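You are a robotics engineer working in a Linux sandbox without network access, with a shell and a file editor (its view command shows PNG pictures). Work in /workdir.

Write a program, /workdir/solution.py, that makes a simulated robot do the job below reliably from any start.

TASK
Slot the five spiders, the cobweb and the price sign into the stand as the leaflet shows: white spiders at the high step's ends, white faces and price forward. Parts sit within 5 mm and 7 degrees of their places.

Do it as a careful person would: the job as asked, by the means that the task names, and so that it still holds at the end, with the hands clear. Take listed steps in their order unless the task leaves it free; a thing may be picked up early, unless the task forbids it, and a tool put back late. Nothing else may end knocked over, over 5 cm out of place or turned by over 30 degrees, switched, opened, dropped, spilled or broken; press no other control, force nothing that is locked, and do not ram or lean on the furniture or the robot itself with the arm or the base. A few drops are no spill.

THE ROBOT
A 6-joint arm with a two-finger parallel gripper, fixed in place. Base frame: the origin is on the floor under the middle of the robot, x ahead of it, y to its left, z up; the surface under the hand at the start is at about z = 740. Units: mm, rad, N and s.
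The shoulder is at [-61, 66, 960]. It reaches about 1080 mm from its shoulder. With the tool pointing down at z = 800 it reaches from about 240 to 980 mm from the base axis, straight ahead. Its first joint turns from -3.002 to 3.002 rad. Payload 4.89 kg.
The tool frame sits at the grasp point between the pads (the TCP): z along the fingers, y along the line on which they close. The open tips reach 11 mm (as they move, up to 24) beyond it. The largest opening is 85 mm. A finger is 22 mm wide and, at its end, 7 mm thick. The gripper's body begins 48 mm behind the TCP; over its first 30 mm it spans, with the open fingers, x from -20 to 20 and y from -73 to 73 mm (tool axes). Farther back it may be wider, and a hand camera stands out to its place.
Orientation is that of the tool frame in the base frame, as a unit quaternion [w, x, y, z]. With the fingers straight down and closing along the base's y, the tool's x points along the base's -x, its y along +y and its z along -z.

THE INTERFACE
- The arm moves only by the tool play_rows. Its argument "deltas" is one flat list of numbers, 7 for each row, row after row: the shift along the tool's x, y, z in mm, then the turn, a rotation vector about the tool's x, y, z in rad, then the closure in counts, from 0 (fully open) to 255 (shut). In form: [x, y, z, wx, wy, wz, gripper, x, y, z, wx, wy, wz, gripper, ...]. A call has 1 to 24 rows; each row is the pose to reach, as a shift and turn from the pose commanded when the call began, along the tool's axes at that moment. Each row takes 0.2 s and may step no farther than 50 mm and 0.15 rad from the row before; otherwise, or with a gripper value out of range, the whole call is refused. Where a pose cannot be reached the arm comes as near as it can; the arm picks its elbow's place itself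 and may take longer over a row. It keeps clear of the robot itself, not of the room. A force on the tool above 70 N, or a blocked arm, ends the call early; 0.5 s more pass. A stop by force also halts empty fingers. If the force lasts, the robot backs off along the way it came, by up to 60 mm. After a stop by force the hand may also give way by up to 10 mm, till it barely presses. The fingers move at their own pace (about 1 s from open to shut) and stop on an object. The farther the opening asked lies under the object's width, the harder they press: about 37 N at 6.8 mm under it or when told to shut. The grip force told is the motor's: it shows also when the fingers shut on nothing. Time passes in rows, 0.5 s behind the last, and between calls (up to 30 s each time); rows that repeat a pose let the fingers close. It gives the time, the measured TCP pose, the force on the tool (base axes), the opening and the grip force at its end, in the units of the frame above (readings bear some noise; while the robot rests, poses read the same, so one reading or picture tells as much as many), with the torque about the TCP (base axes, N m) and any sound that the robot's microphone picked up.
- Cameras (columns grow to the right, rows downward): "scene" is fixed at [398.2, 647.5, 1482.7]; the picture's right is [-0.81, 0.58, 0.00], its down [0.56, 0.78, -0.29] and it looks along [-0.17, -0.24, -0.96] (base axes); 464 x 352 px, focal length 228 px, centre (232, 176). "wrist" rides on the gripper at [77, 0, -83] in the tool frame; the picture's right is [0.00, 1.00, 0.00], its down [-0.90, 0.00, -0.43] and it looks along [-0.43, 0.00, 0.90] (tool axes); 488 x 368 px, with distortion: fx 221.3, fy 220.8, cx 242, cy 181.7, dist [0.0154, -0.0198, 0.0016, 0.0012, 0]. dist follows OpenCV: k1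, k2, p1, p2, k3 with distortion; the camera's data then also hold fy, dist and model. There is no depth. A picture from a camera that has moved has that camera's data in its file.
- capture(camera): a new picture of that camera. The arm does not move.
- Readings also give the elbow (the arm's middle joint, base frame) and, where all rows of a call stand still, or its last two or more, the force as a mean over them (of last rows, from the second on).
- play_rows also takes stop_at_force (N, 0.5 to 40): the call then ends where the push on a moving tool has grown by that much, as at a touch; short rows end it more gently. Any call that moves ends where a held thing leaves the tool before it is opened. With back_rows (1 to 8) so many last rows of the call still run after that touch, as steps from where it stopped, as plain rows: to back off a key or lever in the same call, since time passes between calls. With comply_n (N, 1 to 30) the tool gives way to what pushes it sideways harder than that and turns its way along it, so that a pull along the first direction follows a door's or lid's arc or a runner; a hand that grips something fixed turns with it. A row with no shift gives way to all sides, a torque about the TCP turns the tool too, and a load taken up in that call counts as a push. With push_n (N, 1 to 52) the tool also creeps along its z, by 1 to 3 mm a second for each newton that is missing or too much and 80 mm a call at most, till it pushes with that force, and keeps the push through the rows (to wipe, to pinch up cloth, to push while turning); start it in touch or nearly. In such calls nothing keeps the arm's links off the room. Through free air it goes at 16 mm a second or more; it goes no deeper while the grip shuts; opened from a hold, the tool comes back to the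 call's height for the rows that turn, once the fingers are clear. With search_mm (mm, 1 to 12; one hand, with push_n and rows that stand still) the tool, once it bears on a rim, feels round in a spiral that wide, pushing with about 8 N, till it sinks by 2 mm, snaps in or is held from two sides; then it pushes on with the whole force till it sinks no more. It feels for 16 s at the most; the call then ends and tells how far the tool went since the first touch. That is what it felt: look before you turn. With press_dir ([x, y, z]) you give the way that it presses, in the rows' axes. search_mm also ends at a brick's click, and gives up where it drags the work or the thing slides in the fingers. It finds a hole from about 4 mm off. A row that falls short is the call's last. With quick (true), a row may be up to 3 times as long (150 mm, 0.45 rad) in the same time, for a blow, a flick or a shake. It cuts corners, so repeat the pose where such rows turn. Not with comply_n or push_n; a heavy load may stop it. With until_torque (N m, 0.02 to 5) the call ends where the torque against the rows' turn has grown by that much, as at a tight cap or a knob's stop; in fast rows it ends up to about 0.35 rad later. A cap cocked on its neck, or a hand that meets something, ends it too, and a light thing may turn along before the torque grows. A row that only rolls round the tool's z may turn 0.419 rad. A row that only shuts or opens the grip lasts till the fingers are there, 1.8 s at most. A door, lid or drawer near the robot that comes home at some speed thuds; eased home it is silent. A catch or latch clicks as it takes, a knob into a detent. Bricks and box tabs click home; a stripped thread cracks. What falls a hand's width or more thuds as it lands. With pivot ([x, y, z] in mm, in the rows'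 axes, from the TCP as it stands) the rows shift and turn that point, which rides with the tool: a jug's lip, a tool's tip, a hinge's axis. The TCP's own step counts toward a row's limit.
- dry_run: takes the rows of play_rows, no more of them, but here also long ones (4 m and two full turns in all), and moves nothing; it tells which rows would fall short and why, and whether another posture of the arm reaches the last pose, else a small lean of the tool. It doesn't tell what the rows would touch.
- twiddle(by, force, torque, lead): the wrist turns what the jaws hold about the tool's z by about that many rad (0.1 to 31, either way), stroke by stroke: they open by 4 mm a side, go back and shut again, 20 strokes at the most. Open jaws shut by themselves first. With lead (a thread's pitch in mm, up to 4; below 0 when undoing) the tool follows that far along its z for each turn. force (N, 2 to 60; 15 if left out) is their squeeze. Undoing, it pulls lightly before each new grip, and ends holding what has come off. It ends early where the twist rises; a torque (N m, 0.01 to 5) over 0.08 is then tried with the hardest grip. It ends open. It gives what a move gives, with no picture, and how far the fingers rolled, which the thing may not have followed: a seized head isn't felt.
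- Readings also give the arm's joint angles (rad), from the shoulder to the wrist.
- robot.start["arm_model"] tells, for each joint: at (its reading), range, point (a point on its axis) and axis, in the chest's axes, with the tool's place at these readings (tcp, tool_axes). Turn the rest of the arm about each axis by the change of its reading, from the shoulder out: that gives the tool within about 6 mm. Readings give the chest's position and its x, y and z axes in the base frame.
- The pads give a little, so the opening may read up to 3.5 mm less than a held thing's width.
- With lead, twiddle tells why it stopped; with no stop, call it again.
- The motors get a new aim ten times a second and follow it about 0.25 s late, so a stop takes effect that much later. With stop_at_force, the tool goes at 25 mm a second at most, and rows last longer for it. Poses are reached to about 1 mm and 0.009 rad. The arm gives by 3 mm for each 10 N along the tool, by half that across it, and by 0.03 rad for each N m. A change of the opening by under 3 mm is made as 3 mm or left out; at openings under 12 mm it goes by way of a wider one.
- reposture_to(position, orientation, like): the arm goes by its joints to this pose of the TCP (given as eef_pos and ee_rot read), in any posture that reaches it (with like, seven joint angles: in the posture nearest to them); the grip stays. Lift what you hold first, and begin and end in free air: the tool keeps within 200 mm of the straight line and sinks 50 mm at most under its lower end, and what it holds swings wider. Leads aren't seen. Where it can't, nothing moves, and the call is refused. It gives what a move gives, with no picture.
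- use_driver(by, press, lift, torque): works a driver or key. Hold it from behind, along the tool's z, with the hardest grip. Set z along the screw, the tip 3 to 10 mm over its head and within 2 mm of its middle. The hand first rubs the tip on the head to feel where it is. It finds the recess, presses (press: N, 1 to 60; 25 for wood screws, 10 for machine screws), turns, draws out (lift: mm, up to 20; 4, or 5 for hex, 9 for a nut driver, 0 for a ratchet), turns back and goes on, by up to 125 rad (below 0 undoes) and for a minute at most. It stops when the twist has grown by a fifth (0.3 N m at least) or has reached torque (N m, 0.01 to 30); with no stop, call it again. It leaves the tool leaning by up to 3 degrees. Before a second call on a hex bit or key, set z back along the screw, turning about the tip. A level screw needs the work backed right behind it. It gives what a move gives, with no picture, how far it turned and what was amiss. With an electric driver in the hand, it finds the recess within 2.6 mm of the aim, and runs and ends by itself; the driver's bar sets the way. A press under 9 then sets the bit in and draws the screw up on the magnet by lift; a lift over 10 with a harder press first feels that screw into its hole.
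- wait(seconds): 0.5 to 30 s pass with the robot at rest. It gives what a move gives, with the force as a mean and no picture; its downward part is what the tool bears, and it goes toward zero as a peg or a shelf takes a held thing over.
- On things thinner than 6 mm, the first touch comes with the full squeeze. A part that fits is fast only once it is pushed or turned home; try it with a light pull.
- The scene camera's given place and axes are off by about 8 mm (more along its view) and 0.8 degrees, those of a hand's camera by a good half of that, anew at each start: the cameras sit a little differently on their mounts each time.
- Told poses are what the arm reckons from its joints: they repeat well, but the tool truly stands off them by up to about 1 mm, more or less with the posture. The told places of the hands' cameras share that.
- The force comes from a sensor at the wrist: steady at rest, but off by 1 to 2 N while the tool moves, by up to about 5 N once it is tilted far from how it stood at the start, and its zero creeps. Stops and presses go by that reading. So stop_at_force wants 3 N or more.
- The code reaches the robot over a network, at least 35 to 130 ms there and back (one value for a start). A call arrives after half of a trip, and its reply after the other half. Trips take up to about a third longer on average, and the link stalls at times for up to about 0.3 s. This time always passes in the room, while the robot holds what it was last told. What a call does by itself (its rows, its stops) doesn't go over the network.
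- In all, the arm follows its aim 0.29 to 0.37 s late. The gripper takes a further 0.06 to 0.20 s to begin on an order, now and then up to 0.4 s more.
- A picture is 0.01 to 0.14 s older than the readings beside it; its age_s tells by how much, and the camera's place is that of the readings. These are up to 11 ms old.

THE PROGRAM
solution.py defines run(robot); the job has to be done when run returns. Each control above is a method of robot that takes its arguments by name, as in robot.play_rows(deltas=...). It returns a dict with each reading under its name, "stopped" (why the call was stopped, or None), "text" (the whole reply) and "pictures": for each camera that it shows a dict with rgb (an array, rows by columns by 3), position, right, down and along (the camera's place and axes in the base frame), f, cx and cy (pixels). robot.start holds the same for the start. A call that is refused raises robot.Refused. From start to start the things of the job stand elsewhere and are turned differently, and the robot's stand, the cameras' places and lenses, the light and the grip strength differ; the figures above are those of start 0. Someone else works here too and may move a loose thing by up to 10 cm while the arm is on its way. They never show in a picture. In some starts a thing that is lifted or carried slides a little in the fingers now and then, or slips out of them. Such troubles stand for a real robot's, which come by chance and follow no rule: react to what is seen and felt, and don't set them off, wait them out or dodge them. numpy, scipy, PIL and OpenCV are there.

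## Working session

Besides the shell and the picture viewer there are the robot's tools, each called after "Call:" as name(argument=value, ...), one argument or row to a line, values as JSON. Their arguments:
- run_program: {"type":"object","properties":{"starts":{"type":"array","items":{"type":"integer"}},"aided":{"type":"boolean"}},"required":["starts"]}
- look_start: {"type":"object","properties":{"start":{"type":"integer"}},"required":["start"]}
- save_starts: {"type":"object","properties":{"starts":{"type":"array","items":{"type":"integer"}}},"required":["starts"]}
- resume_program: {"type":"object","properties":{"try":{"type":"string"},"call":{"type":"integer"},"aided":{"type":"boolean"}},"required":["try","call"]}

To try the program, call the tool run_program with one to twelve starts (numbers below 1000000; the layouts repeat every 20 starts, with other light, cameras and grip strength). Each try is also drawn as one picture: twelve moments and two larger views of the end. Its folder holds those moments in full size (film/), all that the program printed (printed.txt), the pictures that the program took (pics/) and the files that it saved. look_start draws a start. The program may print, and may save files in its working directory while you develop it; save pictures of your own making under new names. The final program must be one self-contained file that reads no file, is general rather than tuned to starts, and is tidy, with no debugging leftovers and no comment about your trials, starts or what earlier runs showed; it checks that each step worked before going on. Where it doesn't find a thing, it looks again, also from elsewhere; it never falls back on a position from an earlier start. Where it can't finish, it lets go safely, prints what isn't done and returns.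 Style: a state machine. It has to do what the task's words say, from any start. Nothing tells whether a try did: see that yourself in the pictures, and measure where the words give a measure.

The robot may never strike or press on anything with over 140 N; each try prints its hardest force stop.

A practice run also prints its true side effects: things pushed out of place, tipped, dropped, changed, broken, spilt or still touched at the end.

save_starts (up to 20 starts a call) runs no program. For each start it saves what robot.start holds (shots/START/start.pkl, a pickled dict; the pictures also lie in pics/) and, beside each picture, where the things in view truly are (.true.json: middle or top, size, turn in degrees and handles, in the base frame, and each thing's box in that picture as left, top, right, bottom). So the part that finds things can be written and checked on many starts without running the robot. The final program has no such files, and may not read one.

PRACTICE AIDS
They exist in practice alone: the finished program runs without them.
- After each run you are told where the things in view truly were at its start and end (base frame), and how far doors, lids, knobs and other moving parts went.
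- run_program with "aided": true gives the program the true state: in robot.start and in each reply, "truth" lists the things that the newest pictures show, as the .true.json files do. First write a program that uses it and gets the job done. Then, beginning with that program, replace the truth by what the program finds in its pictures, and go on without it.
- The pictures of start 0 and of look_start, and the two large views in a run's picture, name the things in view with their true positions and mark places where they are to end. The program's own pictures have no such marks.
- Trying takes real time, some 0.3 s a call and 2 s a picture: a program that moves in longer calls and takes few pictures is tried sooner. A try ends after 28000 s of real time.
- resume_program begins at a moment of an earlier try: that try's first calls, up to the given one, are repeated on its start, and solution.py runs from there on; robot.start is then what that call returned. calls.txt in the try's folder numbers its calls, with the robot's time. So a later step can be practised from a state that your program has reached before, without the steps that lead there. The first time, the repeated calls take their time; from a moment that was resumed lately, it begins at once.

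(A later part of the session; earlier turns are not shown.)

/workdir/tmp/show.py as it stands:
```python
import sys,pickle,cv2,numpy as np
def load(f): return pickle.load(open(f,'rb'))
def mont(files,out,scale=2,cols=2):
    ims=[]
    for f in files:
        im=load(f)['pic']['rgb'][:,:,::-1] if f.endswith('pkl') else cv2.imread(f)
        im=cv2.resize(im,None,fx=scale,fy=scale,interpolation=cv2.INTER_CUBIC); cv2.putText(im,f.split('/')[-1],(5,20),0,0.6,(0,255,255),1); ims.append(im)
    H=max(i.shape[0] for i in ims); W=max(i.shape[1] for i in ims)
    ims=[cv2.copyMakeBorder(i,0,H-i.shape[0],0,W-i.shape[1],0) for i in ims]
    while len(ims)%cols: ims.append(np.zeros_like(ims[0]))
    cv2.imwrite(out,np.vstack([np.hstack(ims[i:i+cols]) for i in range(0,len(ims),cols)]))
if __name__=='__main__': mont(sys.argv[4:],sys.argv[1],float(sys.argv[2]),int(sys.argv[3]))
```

Call:
run_program(
  starts=[1083,1084,1085,1086,1087,1088,1089,1090,1091,1092,1093,1094],
)

```text
start 1083: the program ran to its end; ended at 576 s after 319 calls; force stops 0; side effects: none; picture: runs/073_start1083/film.png
truly, at the start (base frame, mm): stepped display stand middle [335.0, 406.0, 772.0], turned 42.0 degrees; brown display spider middle [21.0, 604.0, 803.0], turned -41.0 degrees; brown display spider middle [526.0, 149.0, 803.0], turned -42.0 degrees; brown display spider middle [606.0, 239.0, 803.0], turned -42.0 degrees; white display spider middle [61.0, 649.0, 803.0], turned -41.0 degrees; white display spider middle [566.0, 194.0, 803.0], turned -42.0 degrees; cobweb cutout middle [99.0, 693.0, 836.0], turned -41.0 degrees; price sign middle [486.0, 105.0, 782.0], turned -42.0 degrees; spider and price board middle [546.0, 172.0, 751.0], turned -42.0 degrees
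truly, at the end (base frame, mm): stepped display stand middle [335.0, 406.0, 772.0], turned 42.0 degrees; brown display spider middle [441.0, 445.0, 799.0], turned 42.0 degrees; brown display spider middle [285.0, 305.0, 799.0], turned 42.0 degrees; brown display spider middle [325.0, 417.0, 844.0], turned 42.0 degrees; white display spider middle [428.0, 509.0, 844.0], turned 42.0 degrees; white display spider middle [223.0, 325.0, 844.0], turned 42.0 degrees; cobweb cutout middle [299.0, 446.0, 877.0], turned 42.0 degrees; price sign middle [363.0, 375.0, 778.0], turned 42.0 degrees; spider and price board middle [546.0, 172.0, 751.0], turned -42.0 degrees; spider leaflet middle [598.0, 676.0, 873.0], turned -51.0 degrees; orange t-shirt middle [784.0, 345.0, 772.0], its own corners (two of the hem, then the upper outer ends) [[731.0, 285.0, 741.0], [776.0, 343.0, 741.0], [888.0, 310.0, 741.0], [691.0, 360.0, 741.0]], the middle of its top edge [859.0, 388.0, 745.0], 21% lying open
All seven cut-outs are in their slots.

start 1084: the program ran to its end; ended at 637 s after 321 calls; force stops 0; side effects: none; picture: runs/073_start1084/film.png
truly, at the start (base frame, mm): stepped display stand middle [395.0, 449.0, 772.0], turned -43.0 degrees; brown display spider middle [54.0, 630.0, 803.0], turned -46.0 degrees; brown display spider middle [532.0, 124.0, 803.0], turned -60.0 degrees; brown display spider middle [635.0, 185.0, 803.0], turned -60.0 degrees; white display spider middle [97.0, 671.0, 803.0], turned -46.0 degrees; white display spider middle [583.0, 154.0, 803.0], turned -60.0 degrees; cobweb cutout middle [139.0, 711.0, 836.0], turned -46.0 degrees; price sign middle [480.0, 93.0, 782.0], turned -60.0 degrees; spider and price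 board middle [557.0, 139.0, 751.0], turned -60.0 degrees; spider leaflet middle [590.0, 656.0, 873.0], turned -35.0 degrees
truly, at the end (base frame, mm): stepped display stand middle [395.0, 449.0, 772.0], turned -43.0 degrees; brown display spider middle [289.0, 489.0, 799.0], turned -42.0 degrees; brown display spider middle [444.0, 348.0, 799.0], turned -43.0 degrees; brown display spider middle [406.0, 461.0, 844.0], turned -43.0 degrees; white display spider middle [303.0, 553.0, 844.0], turned -42.0 degrees; white display spider middle [506.0, 366.0, 844.0], turned -43.0 degrees; cobweb cutout middle [431.0, 489.0, 877.0], turned -43.0 degrees; price sign middle [367.0, 418.0, 778.0], turned -43.0 degrees; spider and price board middle [557.0, 139.0, 751.0], turned -60.0 degrees; spider leaflet middle [590.0, 656.0, 873.0], turned -35.0 degrees; spider and cobweb board middle [76.0, 651.0, 751.0], turned -46.0 degrees
All seven cut-outs are in their slots.

start 1085: the program ran to its end; ended at 628 s after 336 calls; force stops 0; side effects: none; picture: runs/073_start1085/film.png
truly, at the start (base frame, mm): stepped display stand middle [331.0, 401.0, 772.0], turned -146.0 degrees; brown display spider middle [6.0, 639.0, 803.0], turned -44.0 degrees; brown display spider middle [448.0, 202.0, 803.0], turned -51.0 degrees; brown display spider middle [541.0, 278.0, 803.0], turned -51.0 degrees; white display spider middle [48.0, 682.0, 803.0], turned -44.0 degrees; white display spider middle [494.0, 240.0, 803.0], turned -51.0 degrees; cobweb cutout middle [88.0, 723.0, 836.0], turned -44.0 degrees; price sign middle [401.0, 165.0, 782.0], turned -51.0 degrees; spider and cobweb board middle [27.0, 660.0, 751.0], turned -44.0 degrees
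truly, at the end (base frame, mm): stepped display stand middle [331.0, 401.0, 772.0], turned -146.0 degrees; brown display spider middle [394.0, 495.0, 799.0], turned -145.0 degrees; brown display spider middle [220.0, 376.0, 799.0], turned -146.0 degrees; brown display spider middle [339.0, 390.0, 844.0], turned -146.0 degrees; white display spider middle [225.0, 312.0, 844.0], turned -146.0 degrees; white display spider middle [452.0, 468.0, 844.0], turned -145.0 degrees; cobweb cutout middle [359.0, 359.0, 877.0], turned -146.0 degrees; price sign middle [307.0, 436.0, 778.0], turned -145.0 degrees; spider and cobweb board middle [27.0, 660.0, 751.0], turned -44.0 degrees; spider leaflet middle [504.0, 766.0, 873.0], turned -36.0 degrees; spider and price board middle [471.0, 221.0, 751.0], turned -51.0 degrees
All seven cut-outs are in their slots.

start 1086: the program ran to its end; ended at 797 s after 419 calls; force stops 0; side effects: none; picture: runs/073_start1086/film.png
truly, at the start (base frame, mm): stepped display stand middle [510.0, 456.0, 772.0], turned -48.0 degrees; brown display spider middle [227.0, 631.0, 803.0], turned -32.0 degrees; brown display spider middle [663.0, 117.0, 803.0], turned -44.0 degrees; brown display spider middle [747.0, 203.0, 803.0], turned -44.0 degrees; white display spider middle [259.0, 681.0, 803.0], turned -32.0 degrees; white display spider middle [705.0, 160.0, 803.0], turned -44.0 degrees; cobweb cutout middle [290.0, 730.0, 836.0], turned -32.0 degrees; price sign middle [621.0, 74.0, 782.0], turned -44.0 degrees; spider and price board middle [684.0, 138.0, 751.0], turned -44.0 degrees
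truly, at the end (base frame, mm): stepped display stand middle [510.0, 456.0, 772.0], turned -48.0 degrees; brown display spider middle [409.0, 506.0, 799.0], turned -48.0 degrees; brown display spider middle [548.0, 349.0, 799.0], turned -48.0 degrees; brown display spider middle [520.0, 465.0, 844.0], turned -48.0 degrees; white display spider middle [429.0, 568.0, 844.0], turned -48.0 degrees; white display spider middle [611.0, 362.0, 844.0], turned -48.0 degrees; cobweb cutout middle [550.0, 491.0, 877.0], turned -48.0 degrees; price sign middle [478.0, 428.0, 778.0], turned -48.0 degrees; spider and cobweb board middle [243.0, 656.0, 751.0], turned -32.0 degrees; spider and price board middle [684.0, 139.0, 751.0], turned -44.0 degrees; spider leaflet middle [745.0, 660.0, 873.0], turned -32.0 degrees
All seven cut-outs are in their slots.

start 1087: the program ran to its end; ended at 691 s after 372 calls; force stops 0; side effects: none; picture: runs/073_start1087/film.png
truly, at the start (base frame, mm): stepped display stand middle [410.0, 505.0, 772.0], turned 102.0 degrees; brown display spider middle [158.0, 706.0, 803.0], turned -40.0 degrees; brown display spider middle [621.0, 185.0, 803.0], turned -47.0 degrees; brown display spider middle [708.0, 267.0, 803.0], turned -47.0 degrees; white display spider middle [196.0, 752.0, 803.0], turned -40.0 degrees; white display spider middle [665.0, 226.0, 803.0], turned -47.0 degrees; cobweb cutout middle [233.0, 797.0, 836.0], turned -40.0 degrees; price sign middle [578.0, 144.0, 782.0], turned -47.0 degrees
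truly, at the end (base frame, mm): stepped display stand middle [410.0, 505.0, 772.0], turned 102.0 degrees; brown display spider middle [429.0, 616.0, 799.0], turned 102.0 degrees; brown display spider middle [473.0, 412.0, 799.0], turned 102.0 degrees; brown display spider middle [395.0, 502.0, 844.0], turned 102.0 degrees; white display spider middle [368.0, 637.0, 844.0], turned 102.0 degrees; white display spider middle [425.0, 368.0, 844.0], turned 102.0 degrees; cobweb cutout middle [361.0, 494.0, 877.0], turned 102.0 degrees; price sign middle [451.0, 514.0, 778.0], turned 102.0 degrees; spider leaflet middle [650.0, 752.0, 873.0], turned -52.0 degrees; orange t-shirt middle [855.0, 415.0, 772.0], its own corners (two of the hem, then the upper outer ends) [[802.0, 356.0, 741.0], [847.0, 413.0, 741.0], [959.0, 381.0, 741.0], [762.0, 431.0, 741.0]], the middle of its top edge [930.0, 459.0, 745.0], 21% lying open
All seven cut-outs are in their slots.

start 1088: the program ran to its end; ended at 721 s after 369 calls; force stops 0; side effects: none; picture: runs/073_start1088/film.png
truly, at the start (base frame, mm): stepped display stand middle [408.0, 556.0, 772.0], turned 78.0 degrees; brown display spider middle [172.0, 723.0, 803.0], turned -39.0 degrees; brown display spider middle [624.0, 228.0, 803.0], turned -54.0 degrees; brown display spider middle [722.0, 298.0, 803.0], turned -54.0 degrees; white display spider middle [210.0, 770.0, 803.0], turned -39.0 degrees; white display spider middle [673.0, 263.0, 803.0], turned -54.0 degrees; cobweb cutout middle [247.0, 814.0, 836.0], turned -39.0 degrees; spider and cobweb board middle [191.0, 746.0, 751.0], turned -39.0 degrees
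truly, at the end (base frame, mm): stepped display stand middle [408.0, 556.0, 772.0], turned 78.0 degrees; brown display spider middle [394.0, 559.0, 844.0], turned 78.0 degrees; brown display spider middle [427.0, 445.0, 799.0], turned 78.0 degrees; brown display spider middle [470.0, 650.0, 799.0], turned 78.0 degrees; white display spider middle [365.0, 424.0, 844.0], turned 78.0 degrees; white display spider middle [423.0, 694.0, 844.0], turned 78.0 degrees; cobweb cutout middle [355.0, 567.0, 877.0], turned 78.0 degrees; price sign middle [449.0, 547.0, 778.0], turned 78.0 degrees; spider leaflet middle [673.0, 787.0, 873.0], turned -44.0 degrees; spider and price board middle [647.0, 245.0, 751.0], turned -54.0 degrees; orange t-shirt middle [890.0, 451.0, 772.0], its own corners (two of the hem, then the upper outer ends) [[838.0, 391.0, 741.0], [882.0, 449.0, 741.0], [994.0, 416.0, 741.0], [797.0, 466.0, 741.0]], the middle of its top edge [965.0, 494.0, 745.0], 21% lying open
All seven cut-outs are in their slots.

start 1089: the program ran to its end; ended at 665 s after 405 calls; force stops 0; side effects: none; picture: runs/073_start1089/film.png
truly, at the start (base frame, mm): stepped display stand middle [290.0, 418.0, 772.0], turned -6.0 degrees; brown display spider middle [6.0, 629.0, 803.0], turned -50.0 degrees; brown display spider middle [490.0, 163.0, 803.0], turned -47.0 degrees; brown display spider middle [577.0, 246.0, 803.0], turned -47.0 degrees; white display spider middle [52.0, 668.0, 803.0], turned -50.0 degrees; white display spider middle [533.0, 204.0, 803.0], turned -47.0 degrees; cobweb cutout middle [97.0, 705.0, 836.0], turned -50.0 degrees; price sign middle [446.0, 122.0, 782.0], turned -47.0 degrees; spider and price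 board middle [511.0, 184.0, 751.0], turned -47.0 degrees; folded orange t-shirt middle [717.0, 32.0, 771.0], turned -44.0 degrees; folded orange t-shirt middle [722.0, 42.0, 750.0], turned -46.0 degrees; orange t-shirt middle [749.0, 380.0, 772.0], its own corners (two of the hem, then the upper outer ends) [[696.0, 321.0, 741.0], [741.0, 378.0, 741.0], [853.0, 345.0, 741.0], [656.0, 396.0, 741.0]], the middle of its top edge [824.0, 423.0, 745.0], 21% lying open
truly, at the end (base frame, mm): stepped display stand middle [290.0, 418.0, 772.0], turned -6.0 degrees; brown display spider middle [390.0, 365.0, 799.0], turned -6.0 degrees; brown display spider middle [181.0, 388.0, 799.0], turned -6.0 degrees; brown display spider middle [292.0, 432.0, 844.0], turned -6.0 degrees; white display spider middle [154.0, 448.0, 844.0], turned -6.0 degrees; white display spider middle [428.0, 417.0, 844.0], turned -6.0 degrees; cobweb cutout middle [296.0, 469.0, 877.0], turned -6.0 degrees; price sign middle [285.0, 377.0, 778.0], turned -6.0 degrees; spider and price board middle [512.0, 185.0, 751.0], turned -47.0 degrees
All seven cut-outs are in their slots.

start 1090: the program ran to its end; ended at 678 s after 343 calls; force stops 0; side effects: none; picture: runs/073_start1090/film.png
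truly, at the start (base frame, mm): stepped display stand middle [476.0, 168.0, 772.0], turned -147.0 degrees; brown display spider middle [395.0, 519.0, 803.0], turned -94.0 degrees; brown display spider middle [456.0, -189.0, 803.0], turned -71.0 degrees; brown display spider middle [569.0, -150.0, 803.0], turned -71.0 degrees; white display spider middle [455.0, 515.0, 803.0], turned -94.0 degrees; white display spider middle [512.0, -169.0, 803.0], turned -71.0 degrees; cobweb cutout middle [513.0, 511.0, 836.0], turned -94.0 degrees; orange t-shirt middle [748.0, -210.0, 772.0], its own corners (two of the hem, then the upper outer ends) [[669.0, -215.0, 741.0], [741.0, -206.0, 741.0], [797.0, -309.0, 741.0], [693.0, -134.0, 741.0]], the middle of its top edge [832.0, -233.0, 745.0], 21% lying open; spider and price board middle [484.0, -179.0, 751.0], turned -71.0 degrees; spider leaflet middle [816.0, 175.0, 873.0], turned -95.0 degrees
truly, at the end (base frame, mm): stepped display stand middle [476.0, 168.0, 772.0], turned -147.0 degrees; brown display spider middle [484.0, 156.0, 844.0], turned -147.0 degrees; brown display spider middle [365.0, 146.0, 799.0], turned -147.0 degrees; brown display spider middle [540.0, 261.0, 799.0], turned -147.0 degrees; white display spider middle [599.0, 232.0, 844.0], turned -146.0 degrees; white display spider middle [368.0, 81.0, 844.0], turned -147.0 degrees; cobweb cutout middle [504.0, 126.0, 877.0], turned -147.0 degrees; price sign middle [453.0, 203.0, 778.0], turned -147.0 degrees; spider and cobweb board middle [425.0, 517.0, 751.0], turned -94.0 degrees; spider leaflet middle [816.0, 175.0, 873.0], turned -95.0 degrees
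All seven cut-outs are in their slots.

start 1091: the program ran to its end; ended at 822 s after 412 calls; force stops 0; side effects: none; picture: runs/073_start1091/film.png
truly, at the start (base frame, mm): stepped display stand middle [561.0, 499.0, 772.0], turned -39.0 degrees; brown display spider middle [212.0, 619.0, 803.0], turned -28.0 degrees; brown display spider middle [742.0, 184.0, 803.0], turned -39.0 degrees; brown display spider middle [818.0, 278.0, 803.0], turned -39.0 degrees; white display spider middle [240.0, 672.0, 803.0], turned -28.0 degrees; white display spider middle [780.0, 231.0, 803.0], turned -39.0 degrees; cobweb cutout middle [267.0, 723.0, 836.0], turned -28.0 degrees; price sign middle [705.0, 138.0, 782.0], turned -39.0 degrees; spider and price board middle [761.0, 208.0, 751.0], turned -39.0 degrees
truly, at the end (base frame, mm): stepped display stand middle [561.0, 499.0, 772.0], turned -39.0 degrees; brown display spider middle [569.0, 510.0, 844.0], turned -39.0 degrees; brown display spider middle [453.0, 531.0, 799.0], turned -39.0 degrees; brown display spider middle [616.0, 401.0, 799.0], turned -39.0 degrees; white display spider middle [461.0, 596.0, 844.0], turned -38.0 degrees; white display spider middle [677.0, 424.0, 844.0], turned -39.0 degrees; cobweb cutout middle [594.0, 541.0, 877.0], turned -39.0 degrees; price sign middle [535.0, 466.0, 778.0], turned -38.0 degrees; spider and price board middle [762.0, 209.0, 751.0], turned -40.0 degrees; spider leaflet middle [774.0, 677.0, 873.0], turned -63.0 degrees; spider and cobweb board middle [226.0, 647.0, 751.0], turned -29.0 degrees
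carry: it slipped out of the fingers
All seven cut-outs are in their slots.

start 1092: the program ran to its end; ended at 714 s after 387 calls; force stops 0; side effects: none; picture: runs/073_start1092/film.png
truly, at the start (base frame, mm): stepped display stand middle [387.0, 426.0, 772.0], turned -172.0 degrees; brown display spider middle [151.0, 647.0, 803.0], turned -57.0 degrees; brown display spider middle [553.0, 150.0, 803.0], turned -74.0 degrees; brown display spider middle [668.0, 183.0, 803.0], turned -74.0 degrees; white display spider middle [201.0, 680.0, 803.0], turned -57.0 degrees; white display spider middle [611.0, 166.0, 803.0], turned -74.0 degrees; cobweb cutout middle [249.0, 711.0, 836.0], turned -57.0 degrees; price sign middle [495.0, 133.0, 782.0], turned -74.0 degrees; spider and price board middle [582.0, 158.0, 751.0], turned -74.0 degrees
truly, at the end (base frame, mm): stepped display stand middle [387.0, 426.0, 772.0], turned -172.0 degrees; brown display spider middle [389.0, 410.0, 844.0], turned -172.0 degrees; brown display spider middle [485.0, 482.0, 799.0], turned -172.0 degrees; brown display spider middle [277.0, 453.0, 799.0], turned -172.0 degrees; white display spider middle [252.0, 392.0, 844.0], turned -172.0 degrees; white display spider middle [525.0, 431.0, 844.0], turned -172.0 degrees; cobweb cutout middle [395.0, 369.0, 877.0], turned -172.0 degrees; price sign middle [381.0, 467.0, 778.0], turned -172.0 degrees; spider leaflet middle [603.0, 719.0, 873.0], turned -38.0 degrees; spider and cobweb board middle [175.0, 663.0, 751.0], turned -57.0 degrees
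All seven cut-outs are in their slots.

start 1093: the program ran to its end; ended at 879 s after 461 calls; force stops 0; side effects: none; picture: runs/073_start1093/film.png
truly, at the start (base frame, mm): stepped display stand middle [324.0, 506.0, 772.0], turned -40.0 degrees; brown display spider middle [60.0, 690.0, 803.0], turned -36.0 degrees; brown display spider middle [558.0, 220.0, 803.0], turned -52.0 degrees; brown display spider middle [653.0, 293.0, 803.0], turned -52.0 degrees; white display spider middle [96.0, 739.0, 803.0], turned -36.0 degrees; white display spider middle [605.0, 256.0, 803.0], turned -52.0 degrees; cobweb cutout middle [130.0, 785.0, 836.0], turned -36.0 degrees; price sign middle [510.0, 183.0, 782.0], turned -52.0 degrees; spider and cobweb board middle [78.0, 715.0, 751.0], turned -36.0 degrees; spider leaflet middle [561.0, 702.0, 873.0], turned -36.0 degrees
truly, at the end (base frame, mm): stepped display stand middle [324.0, 506.0, 772.0], turned -40.0 degrees; brown display spider middle [333.0, 517.0, 844.0], turned -40.0 degrees; brown display spider middle [217.0, 542.0, 799.0], turned -40.0 degrees; brown display spider middle [377.0, 406.0, 799.0], turned -40.0 degrees; white display spider middle [228.0, 605.0, 844.0], turned -40.0 degrees; white display spider middle [438.0, 427.0, 844.0], turned -40.0 degrees; cobweb cutout middle [359.0, 547.0, 877.0], turned -40.0 degrees; price sign middle [297.0, 474.0, 778.0], turned -40.0 degrees; spider and price board middle [524.0, 295.0, 783.0], turned -31.0 degrees; spider and cobweb board middle [77.0, 714.0, 751.0], turned -36.0 degrees; spider leaflet middle [561.0, 702.0, 873.0], turned -36.0 degrees
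All seven cut-outs are in their slots.

start 1094: the program ran to its end; ended at 619 s after 318 calls; force stops 0; side effects: none; picture: runs/073_start1094/film.png
truly, at the start (base frame, mm): stepped display stand middle [378.0, 347.0, 772.0], turned 53.0 degrees; brown display spider middle [107.0, 618.0, 803.0], turned -55.0 degrees; brown display spider middle [518.0, 168.0, 803.0], turned -70.0 degrees; brown display spider middle [631.0, 208.0, 803.0], turned -70.0 degrees; white display spider middle [156.0, 653.0, 803.0], turned -55.0 degrees; white display spider middle [574.0, 188.0, 803.0], turned -70.0 degrees; cobweb cutout middle [203.0, 686.0, 836.0], turned -55.0 degrees; price sign middle [461.0, 148.0, 782.0], turned -70.0 degrees; spider and price board middle [546.0, 178.0, 751.0], turned -70.0 degrees; orange t-shirt middle [784.0, 345.0, 772.0], its own corners (two of the hem, then the upper outer ends) [[731.0, 285.0, 741.0], [776.0, 343.0, 741.0], [888.0, 310.0, 741.0], [691.0, 360.0, 741.0]], the middle of its top edge [859.0, 388.0, 745.0], 21% lying open; folded orange t-shirt middle [753.0, -3.0, 771.0], turned -44.0 degrees; folded orange t-shirt middle [757.0, 7.0, 750.0], turned -46.0 degrees
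truly, at the end (base frame, mm): stepped display stand middle [378.0, 347.0, 772.0], turned 53.0 degrees; brown display spider middle [474.0, 406.0, 799.0], turned 53.0 degrees; brown display spider middle [365.0, 356.0, 844.0], turned 53.0 degrees; brown display spider middle [349.0, 237.0, 799.0], turned 53.0 degrees; white display spider middle [449.0, 466.0, 844.0], turned 53.0 degrees; white display spider middle [284.0, 244.0, 844.0], turned 53.0 degrees; cobweb cutout middle [334.0, 379.0, 877.0], turned 53.0 degrees; price sign middle [411.0, 322.0, 778.0], turned 53.0 degrees; spider and price board middle [544.0, 177.0, 751.0], turned -70.0 degrees; orange t-shirt middle [784.0, 345.0, 772.0], its own corners (two of the hem, then the upper outer ends) [[731.0, 285.0, 741.0], [776.0, 343.0, 741.0], [888.0, 310.0, 741.0], [691.0, 360.0, 741.0]], the middle of its top edge [859.0, 388.0, 745.0], 21% lying open; spider leaflet middle [581.0, 683.0, 873.0], turned -41.0 degrees
All seven cut-outs are in their slots.
```

```bash
cd /workdir/runs; ls -d 073*; ls 073_start1093 073_start1093/film; cat 073_start1093/printed.txt | head -50
```

```text
073_start1083
073_start1084
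073_start1085
073_start1086
073_start1087
073_start1088
073_start1089
073_start1090
073_start1091
073_start1092
073_start1093
073_start1094
073_start1093:
calls.txt
film
film.png
pics
printed.txt
solution.py

073_start1093/film:
00_0s.png
01_16s.png
02_64s.png
03_101s.png
04_164s.png
05_206s.png
06_284s.png
07_358s.png
08_497s.png
09_616s.png
10_801s.png
11_879s.png
All seven cut-outs are in their slots.
```

View /workdir/runs/073_start1093/film.png

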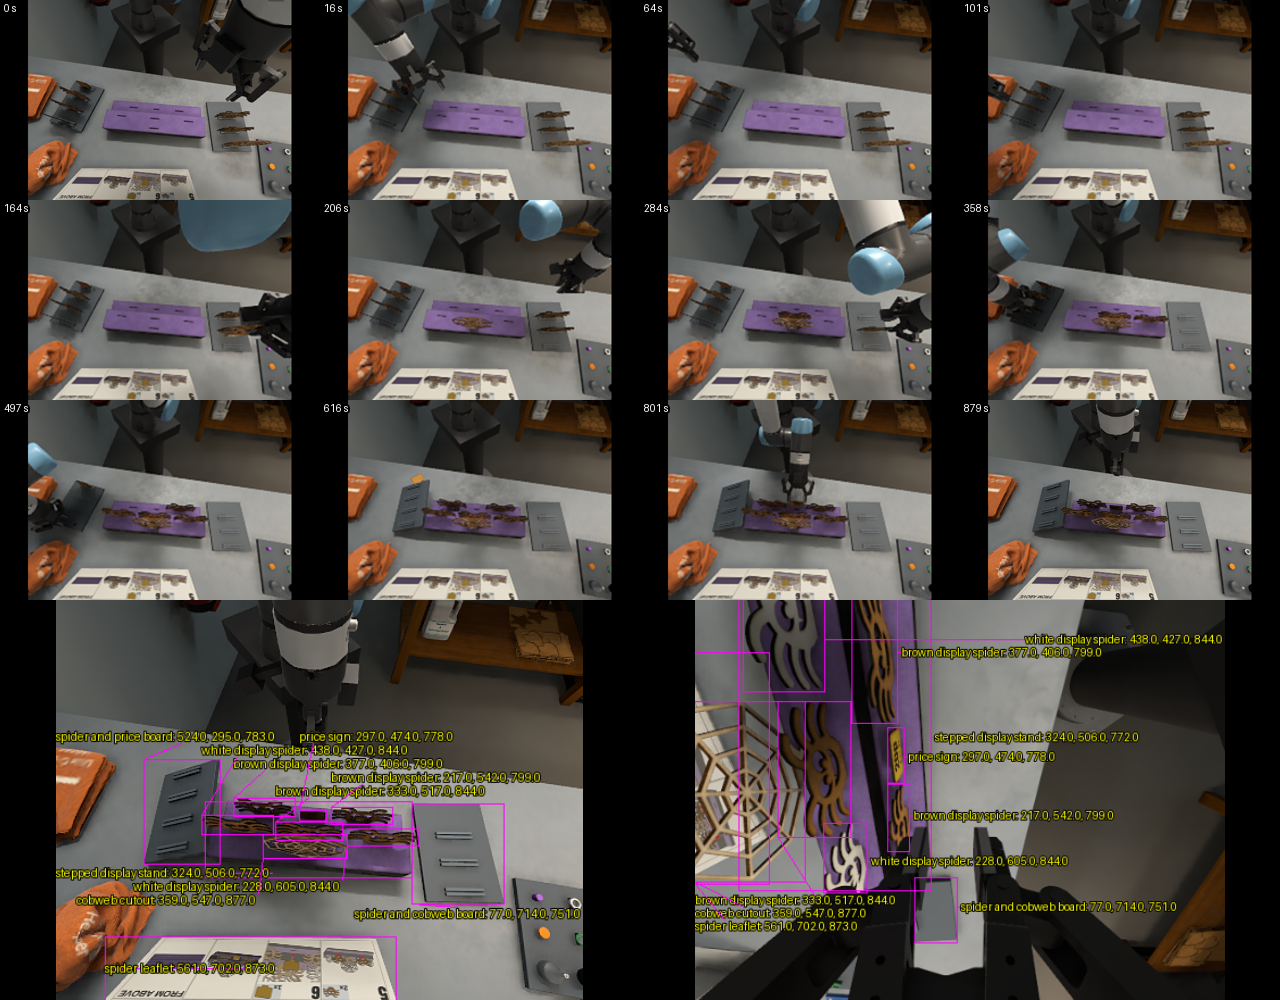

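```bash
cd /workdir; awk '{print}' runs/073_start1093/calls.txt | cut -c1-170 | awk '$0 ~ /./' | sed -n '200,340p'
```

```text
200 412.7 s play_rows
201 413.6 s play_rows
202 413.6 s capture
203 415.6 s play_rows
204 416.9 s play_rows
205 420.2 s play_rows
206 423.5 s play_rows
207 425.0 s play_rows
208 426.5 s play_rows
209 427.8 s play_rows
210 429.7 s dry_run
211 434.2 s play_rows
212 438.7 s play_rows
213 439.6 s play_rows
214 439.7 s capture
215 442.2 s play_rows
216 446.7 s play_rows
217 449.7 s play_rows
218 450.6 s play_rows
219 450.7 s capture
220 452.3 s play_rows
221 454.8 s play_rows
222 456.1 s play_rows
223 457.0 s play_rows
224 459.0 s play_rows
225 459.9 s play_rows
226 460.0 s capture
227 461.0 s play_rows
228 462.3 s play_rows
229 463.2 s play_rows
230 464.1 s play_rows
231 466.0 s play_rows
232 468.3 s play_rows
233 469.8 s play_rows
234 472.1 s play_rows
235 473.2 s dry_run
236 475.4 s play_rows
237 476.2 s play_rows
238 476.3 s capture
239 478.6 s dry_run
240 479.8 s dry_run
241 480.9 s dry_run
242 482.5 s dry_run
243 486.6 s play_rows
244 487.6 s play_rows
245 487.6 s capture
246 489.5 s play_rows
247 490.8 s play_rows
248 494.1 s play_rows
249 497.4 s play_rows
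250 498.9 s play_rows
251 500.4 s play_rows
252 501.8 s play_rows
253 503.1 s dry_run
254 507.2 s play_rows
255 510.9 s play_rows
256 511.8 s play_rows
257 511.8 s capture
258 514.4 s play_rows
259 518.9 s play_rows
260 522.1 s play_rows
261 523.0 s play_rows
262 523.1 s capture
263 524.7 s play_rows
264 527.2 s play_rows
265 528.5 s play_rows
266 529.4 s play_rows
267 531.4 s play_rows
268 532.2 s play_rows
269 532.3 s capture
270 533.3 s play_rows
271 534.6 s play_rows
272 535.5 s play_rows
273 536.4 s play_rows
274 538.3 s play_rows
275 540.8 s play_rows
276 542.3 s play_rows
277 544.6 s play_rows
278 545.9 s dry_run
279 548.0 s play_rows
280 548.9 s play_rows
281 549.0 s capture
282 550.9 s dry_run
283 552.2 s dry_run
284 553.6 s dry_run
285 555.0 s dry_run
286 557.9 s play_rows
287 558.8 s play_rows
288 558.8 s capture
289 560.5 s dry_run
290 564.8 s play_rows
291 565.7 s play_rows
292 566.6 s play_rows
293 566.7 s capture
294 569.9 s dry_run
295 574.6 s play_rows
296 575.5 s play_rows
297 576.4 s play_rows
298 576.4 s capture
299 579.2 s dry_run
300 583.9 s play_rows
301 584.8 s play_rows
302 585.7 s play_rows
303 585.8 s capture
304 589.1 s dry_run
305 593.8 s play_rows
306 594.7 s play_rows
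307 595.6 s play_rows
308 595.7 s capture
309 597.9 s dry_run
310 602.0 s play_rows
311 602.9 s play_rows
312 603.8 s play_rows
313 603.9 s capture
314 606.6 s dry_run
315 611.5 s play_rows
316 612.4 s play_rows
317 613.3 s play_rows
318 613.3 s capture
319 615.9 s dry_run
320 619.6 s play_rows
321 623.0 s play_rows
322 623.9 s play_rows
323 624.8 s play_rows
324 624.9 s capture
325 627.8 s dry_run
326 632.5 s play_rows
327 633.4 s play_rows
328 634.3 s play_rows
329 634.3 s capture
330 636.7 s dry_run
331 636.8 s dry_run
332 636.8 s dry_run
333 636.9 s dry_run
334 637.0 s dry_run
335 637.0 s dry_run
336 637.1 s dry_run
337 637.2 s dry_run
338 638.1 s dry_run
339 640.5 s play_rows
340 641.4 s play_rows
```

```bash
cd /workdir/dev; grep -n "def " f_job.py; grep -n "def draw_out" -A70 f_job.py
```

```text
14:def grip_at(x, z, side, tilt=0.0):
19:def ways_in(kind, slot):
39:def pinches(shape):
55:    def __init__(self, kind, pose, score=1.0):
60:    def stands_by(self, pose):
67:    def __init__(self, robot):
88:    def run(self):
107:    def todo(self):
110:    def count(self, what):
115:    def limit(self, what, most):
121:    def look(self):
126:    def seat_of(self, slot):
129:    def placed_faces(self):
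132:    def far_side(self):
142:    def obstacles(self):
153:    def boxes(self):
161:    def route(self, goal):
171:        def room(pose):
174:        def cleared(pose):
182:        def over(lift, bow, hump, step):
200:    def travel(self, *goals):
215:    def view_of(self, target, yaw, back, height):
224:    def find_stand(self):
240:    def calibrate_camera(self):
257:    def lacking(self):
262:    def note_parts(self, view, middle, reach):
275:    def survey(self):
291:    def next_step(self):
306:    def choose(self):
319:        def cost(option):
344:    def sight(self):
360:    def take_hold(self, pose):
370:    def close_on(self, pose, goal):
375:    def grasp(self):
388:    def draw_out(self):
401:    def carry(self):
420:    def rest(self):
423:    def foot(self, place):
427:    def hop(self, stage):
435:    def touch_down(self, rest):
445:    def look_along(self):
456:    def feel(self, settled=False):
477:    def regrip(self):
491:    def feel_again(self):
494:    def probe(self, mouth, depth, hinge=np.inf):
532:    def insert(self):
537:    def return_to_rest(self):
544:    def release(self):
551:    def views_of_seat(self):
564:    def is_seated(self, pose):
568:    def check(self):
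586:    def finish(self):
593:    def views_round(self, place, height):
598:    def views_across(self, place, yaw):
603:    def doubt(self):
613:    def note_drop(self):
624:    def search(self):
642:    def room_for(self, tool, hand=WIDE_HAND):
649:    def within_stand(self, points):
654:    def cramped(self, tool):
658:    def fronts(self, pose):
663:    def face_grips(self, pose):
677:    def holders(self, grip):
697:    def leans(self, grip):
705:    def leads_on(self, grip):
709:    def flats(self, grip):
717:    def lay_for(self, grip):
722:    def spots(self, grip, places, takes, hand):
740:    def size_up(self):
757:    def take_by_faces(self):
777:    def pinch(self):
818:    def pushes(self):
853:    def push(self):
879:    def put_off(self):
885:    def let_go(self):
888:    def lay_down(self):
901:    def stand_up(self):
943:    def back_off(self):
956:    def give_up(self):
971:def run(robot):
388:    def draw_out(self):
389-        """Lifts the cut-out from its rails. If it binds and the board comes along, turns to free it."""
390-        self.limit("free the cut-out from its rails", 10)
391-        arm, low = self.arm, self.arm.pose
392-        arm.rise(12, 4)
393-        force, twist = arm.load() - self.no_load
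394-        trace('  pull', round(force, 1), round(twist, 2))  #D
395-        if force > -2.4:
396-            return self.carry
397-        arm.move(low, 3, stop_at=8)
398-        arm.move(arm.pose @ turn(-Z * 0.014 * np.sign(twist)))
399-        return self.draw_out
400-
401-    def carry(self):
402-        """Takes the cut-out to above the stand and makes sure where the slot is."""
403-        self.limit("find the slot", 8)
404-        (x, rest, _), slot = self.rests[self.stage], SLOTS[self.slot, 1]
405-        heights = (154, 134) if self.slot == 0 else (185, 150)
406-        for aside in (35, 55, 80):      # from too near its line, the cut-out may hide the slot
407-            y = slot + aside if self.slot == 0 and 1 in self.placed else min(rest, slot - aside)
408-            if self.travel(*(within_reach(self.stand @ shift(x, y, up) @ self.grip) for up in heights)):
409-                view = self.look()
410-                stand = fit_stand(view, self.stand, self.slot)
411-                trace('  stand', stand is not None and six(inv(self.stand) @ stand), [k for k, _ in match_slots(view, self.stand, 4)])  #D
412-                if stand is not None:
413-                    self.stand = stand
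414-                    self.arm.move(within_reach(self.rest() @ shift(z=SLIDE + 5) @ self.grip), 12)
415-                    return self.feel
416-        return self.find_stand
417-
418-    # ------------------------------------------------------------ states: slotting in
419-
420-    def rest(self):
421-        return self.stand @ shift(*self.rests[self.stage])
422-
423-    def foot(self, place):
424-        """Where the held cut-out's foot is reckoned to be, seen from a place."""
425-        return (inv(place) @ self.arm.pose @ inv(self.grip))[:3, 3]
426-
427-    def hop(self, stage):
428-        """Takes the cut-out from where it is on the stand to just above another of its rests."""
429-        self.stage = stage
430-        above = self.rest() @ shift(z=6) @ self.grip
431-        higher = max(0, above[2, 3] - self.arm.pose[2, 3])
432-        self.arm.rise(1.5 * higher, 8)      # over a step, with room to slide
433-        self.arm.move(shift(z=self.arm.pose[2, 3] - above[2, 3]) @ above, 12)
434-
435-    def touch_down(self, rest):
436-        """Lowers the foot onto a place. Gives how much sooner it touched than reckoned."""
437-        near = rest @ shift(z=min(4, self.foot(rest)[2])) @ self.grip
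438-        path = line(self.arm.pose, near, 2.5) + line(near, rest @ shift(z=-8) @ self.grip, 1.0)
439-        if not self.arm.follow(path, stop_at=3):
440-            raise Trouble("nothing was felt where the cut-out was to stand")
441-        early = self.foot(rest)[2]
442-        self.grip = shift(z=early) @ self.grip
443-        return early
444-
445-    def look_along(self):
446-        """Looks down on the cut-out at its rest: how far it lies off, and whether the stand has moved."""
447-        view = self.look()
448-        stand = fit_stand(view, self.stand, self.slot)
449-        sure = len(match_slots(view, self.stand, 6)) > 1
450-        if sure and np.linalg.norm(apply(stand - self.stand, SLOTS[self.slot])) > 1.5:
451-            trace('  STAND MOVED', six(inv(self.stand) @ stand))  #D
452-            self.stand = stand
453-        held = view, self.part.shape, self.arm.pose @ inv(self.grip)
454-        return measure_held(*held, 22) or measure_held(*held, 34) or 0.0
455-
456-    def feel(self, settled=False):
457-        """Stands the cut-out beside its slot, and finds out how it lies in the fingers."""
458-        self.limit("set the cut-out down", 16)
```

```bash
cd /workdir; ls runs/073_start1093/pics | grep png | tr '\n' ' '; sed -n 340,400p dev/f_job.py; cat dev/res.sh; cat dev/e_stop.py; grep -n "def load" -A22 dev/b_arm.py
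```

```text
000_scene.png 000_wrist.png 001_scene.png 006_wrist.png 012_wrist.png 018_wrist.png 023_wrist.png 028_wrist.png 033_wrist.png 038_wrist.png 044_wrist.png 050_wrist.png 056_wrist.png 061_wrist.png 070_wrist.png 083_wrist.png 089_wrist.png 103_wrist.png 111_wrist.png 125_wrist.png 130_wrist.png 153_wrist.png 160_wrist.png 173_wrist.png 178_wrist.png 190_wrist.png 199_wrist.png 212_wrist.png 218_wrist.png 228_wrist.png 237_wrist.png 250_wrist.png 256_wrist.png 263_wrist.png 276_wrist.png 283_wrist.png 296_wrist.png 301_wrist.png 309_wrist.png 321_wrist.png 329_wrist.png 334_wrist.png 339_wrist.png 345_wrist.png 350_wrist.png 355_wrist.png 360_wrist.png 367_wrist.png 372_wrist.png 385_wrist.png 394_wrist.png 399_wrist.png 404_wrist.png 409_wrist.png 415_wrist.png 421_wrist.png 426_wrist.png 432_wrist.png 438_wrist.png 461_wrist.png 493_wrist.png 498_wrist.png 509_wrist.png         raise Trouble(f"the arm cannot take a {kind} to its slot")

    # ------------------------------------------------------------ states: fetching

    def sight(self):
        """Looks at the cut-out from close by, just before taking it."""
        self.limit("take the cut-out", 6)
        part = self.part
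        self.arm.jaws = AJAR
        height = max(125 - CARRY_TIPS[part.kind], 82)
        if not self.travel(*(part.pose @ shift(0, -front, height) @ self.grip for front in (85, 110, 60))):
            raise Trouble(f"the {part.kind} is out of reach")
        view = self.look()
        pose, score = refit_part([view], part.kind, part.pose, (0, 1, 3, 5))
        trace('  sight', round(score, 2), six(inv(part.pose) @ pose), truth(self, part.kind, pose))  #D
        if score < SURE[part.kind] or not right_colour([view], part.kind, pose):
            return self.doubt
        part.pose = upright(*pose[:3, 3], rail_yaw(view, pose) if part.shape is SIGN else yaw_of(pose))
        return self.grasp

    def take_hold(self, pose):
        """Shuts the fingers on the cut-out standing at pose, and notes how it then lies in them."""
        self.arm.set_jaws(SHUT)
        grip = inv(pose) @ self.arm.pose
        yaw, tilt, _ = angles_of(grip)
        x, _, z = apply(grip, Z * TIPS)
        self.grip = shift(x, 0, z) @ attitude(np.pi * round(yaw / np.pi), tilt) @ shift(z=-TIPS)
        trace('  hold', self.arm.reading['finger_gap'], self.arm.reading['gripper_force'], six(inv(self.grip) @ grip), self.arm.force @ pose[:3, :3])  #D
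        return self.arm.holding

    def close_on(self, pose, goal):
        """Slides the fingers over the cut-out at pose and takes hold. Tells whether that worked."""
        self.no_load, self.stage = self.arm.load(), 0
        return not self.arm.move(goal, 4, stop_at=5) and self.take_hold(pose)

    def grasp(self):
        arm, goal = self.arm, self.part.pose @ self.grip
        above = shift(z=arm.pose[2, 3] - goal[2, 3]) @ goal
        arm.move(above)
        if not self.close_on(self.part.pose, goal):
            trace('  GRASP FAILED', six(inv(goal) @ arm.pose), arm.force)  #D
            arm.set_jaws(AJAR)
            arm.move(above, 10)
            return self.doubt
        self.loose.remove(self.part)
        self.rails.append(self.part.pose)
        return self.draw_out

    def draw_out(self):
        """Lifts the cut-out from its rails. If it binds and the board comes along, turns to free it."""
        self.limit("free the cut-out from its rails", 10)
        arm, low = self.arm, self.arm.pose
        arm.rise(12, 4)
        force, twist = arm.load() - self.no_load
        trace('  pull', round(force, 1), round(twist, 2))  #D
        if force > -2.4:
            return self.carry
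        arm.move(low, 3, stop_at=8)
        arm.move(arm.pose @ turn(-Z * 0.014 * np.sign(twist)))
        return self.draw_out

# usage: [STATE=name] res.sh run_folder call [extra files]
cd /workdir/dev
python -c "
import base64,sys,pickle
from collections import Counter
d,name,jaws=pickle.load(open('../runs/$1/s%03d.pkl' % int('$2'),'rb'))
if '$STATE': name='$STATE'; d['setbacks']=0
sys.stderr.write(name+'\n')
print('_RESUME = (%d, %r)' % (int('$2'), base64.b64encode(pickle.dumps((d,name,jaws))).decode()))" > /tmp/res.py
sh mk.sh "/tmp/res.py $3 $4"

_todo = Job.todo
Job.todo = lambda self: [] if self.slot in self.placed and not self.waiting else _todo(self)
197:    def load(self):
198-        """The upward force on the tool at rest, and the torque about the vertical."""
199-        self.follow([self.pose] * 3)
200-        return np.array([self.force[2], self.reading["torque"][2]])
201-
202-    def picture(self):
203-        self.follow([self.pose])
204-        return self.robot.capture(camera="wrist")["pictures"]["wrist"]
205-
206-
```

```bash
cd /workdir; python tmp/show.py tmp/a.png 1 2 runs/073_start1093/film/07_358s.png runs/073_start1093/film/08_497s.png runs/073_start1093/film/09_616s.png runs/073_start1093/film/11_879s.png
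```

```text
(no output)
```

View /workdir/tmp/a.png

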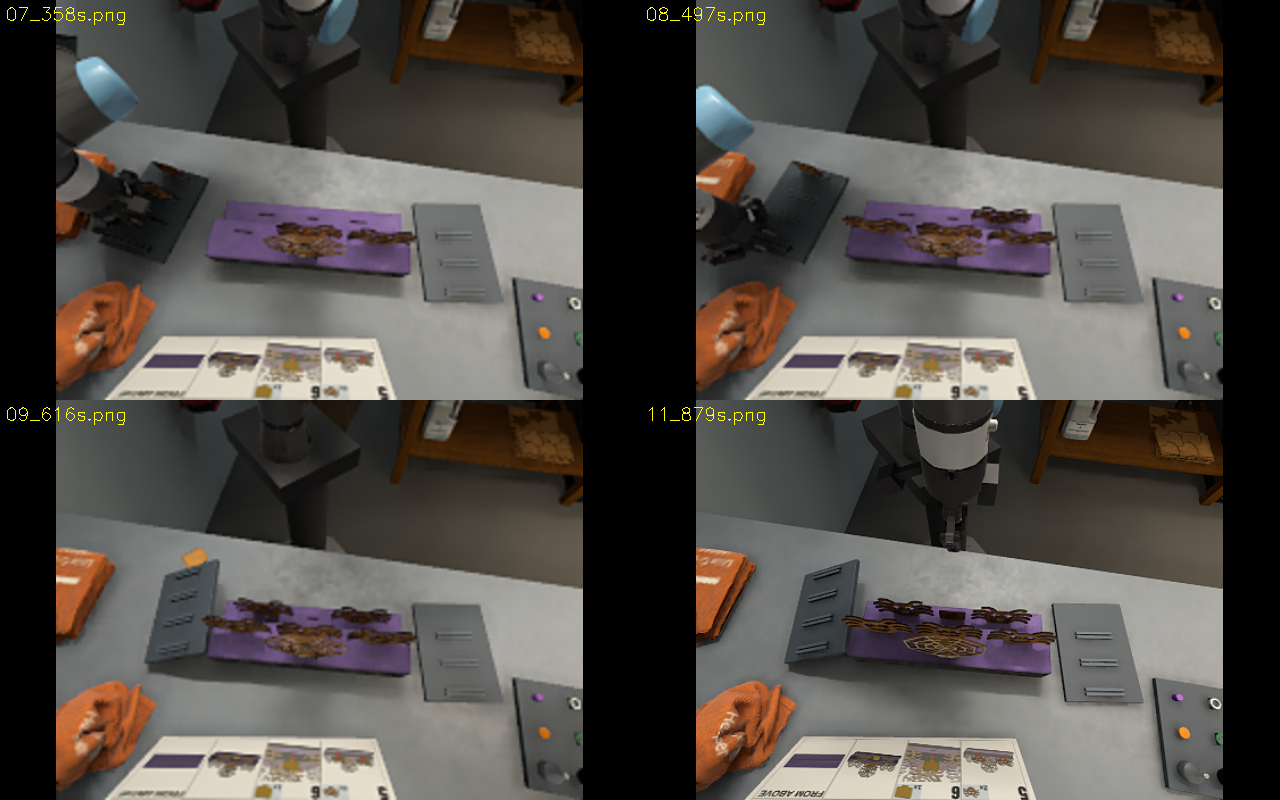

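```bash
cd /workdir; cat > solution.py <<'EOF'
import numpy as np
def run(robot):
    def show(tag, r):
        print(tag, np.round(r['eef_pos'],1), np.round(r['wrist_force'],2), np.round(r['torque'],3), r['finger_gap'], flush=True)
    show('start', robot.start)
    print(robot.start['text'][:600])
    r = robot.wait(seconds=0.5); show('wait', r)
    for k in range(8):
        r = robot.play_rows(deltas=[0,0,-4,0,0,0,255, 0,0,-8,0,0,0,255,0,0,-8,0,0,0,255,0,0,-8,0,0,0,255,0,0,-8,0,0,0,255]); show('up', r)
    r = robot.capture(camera='scene')
EOF
python tmp/show.py tmp/a.png 1 3 runs/073_start1093/pics/263_wrist.png runs/073_start1093/pics/276_wrist.png runs/073_start1093/pics/283_wrist.png runs/073_start1093/pics/296_wrist.png runs/073_start1093/pics/301_wrist.png runs/073_start1093/pics/309_wrist.png; grep -n "pull" runs/06*/printed.txt | awk '{print $(NF-1), $NF}' | sort -n | awk '{printf "%s/%s ", $1, $2}' | cut -c1-2500
```

```text
(no output)
```

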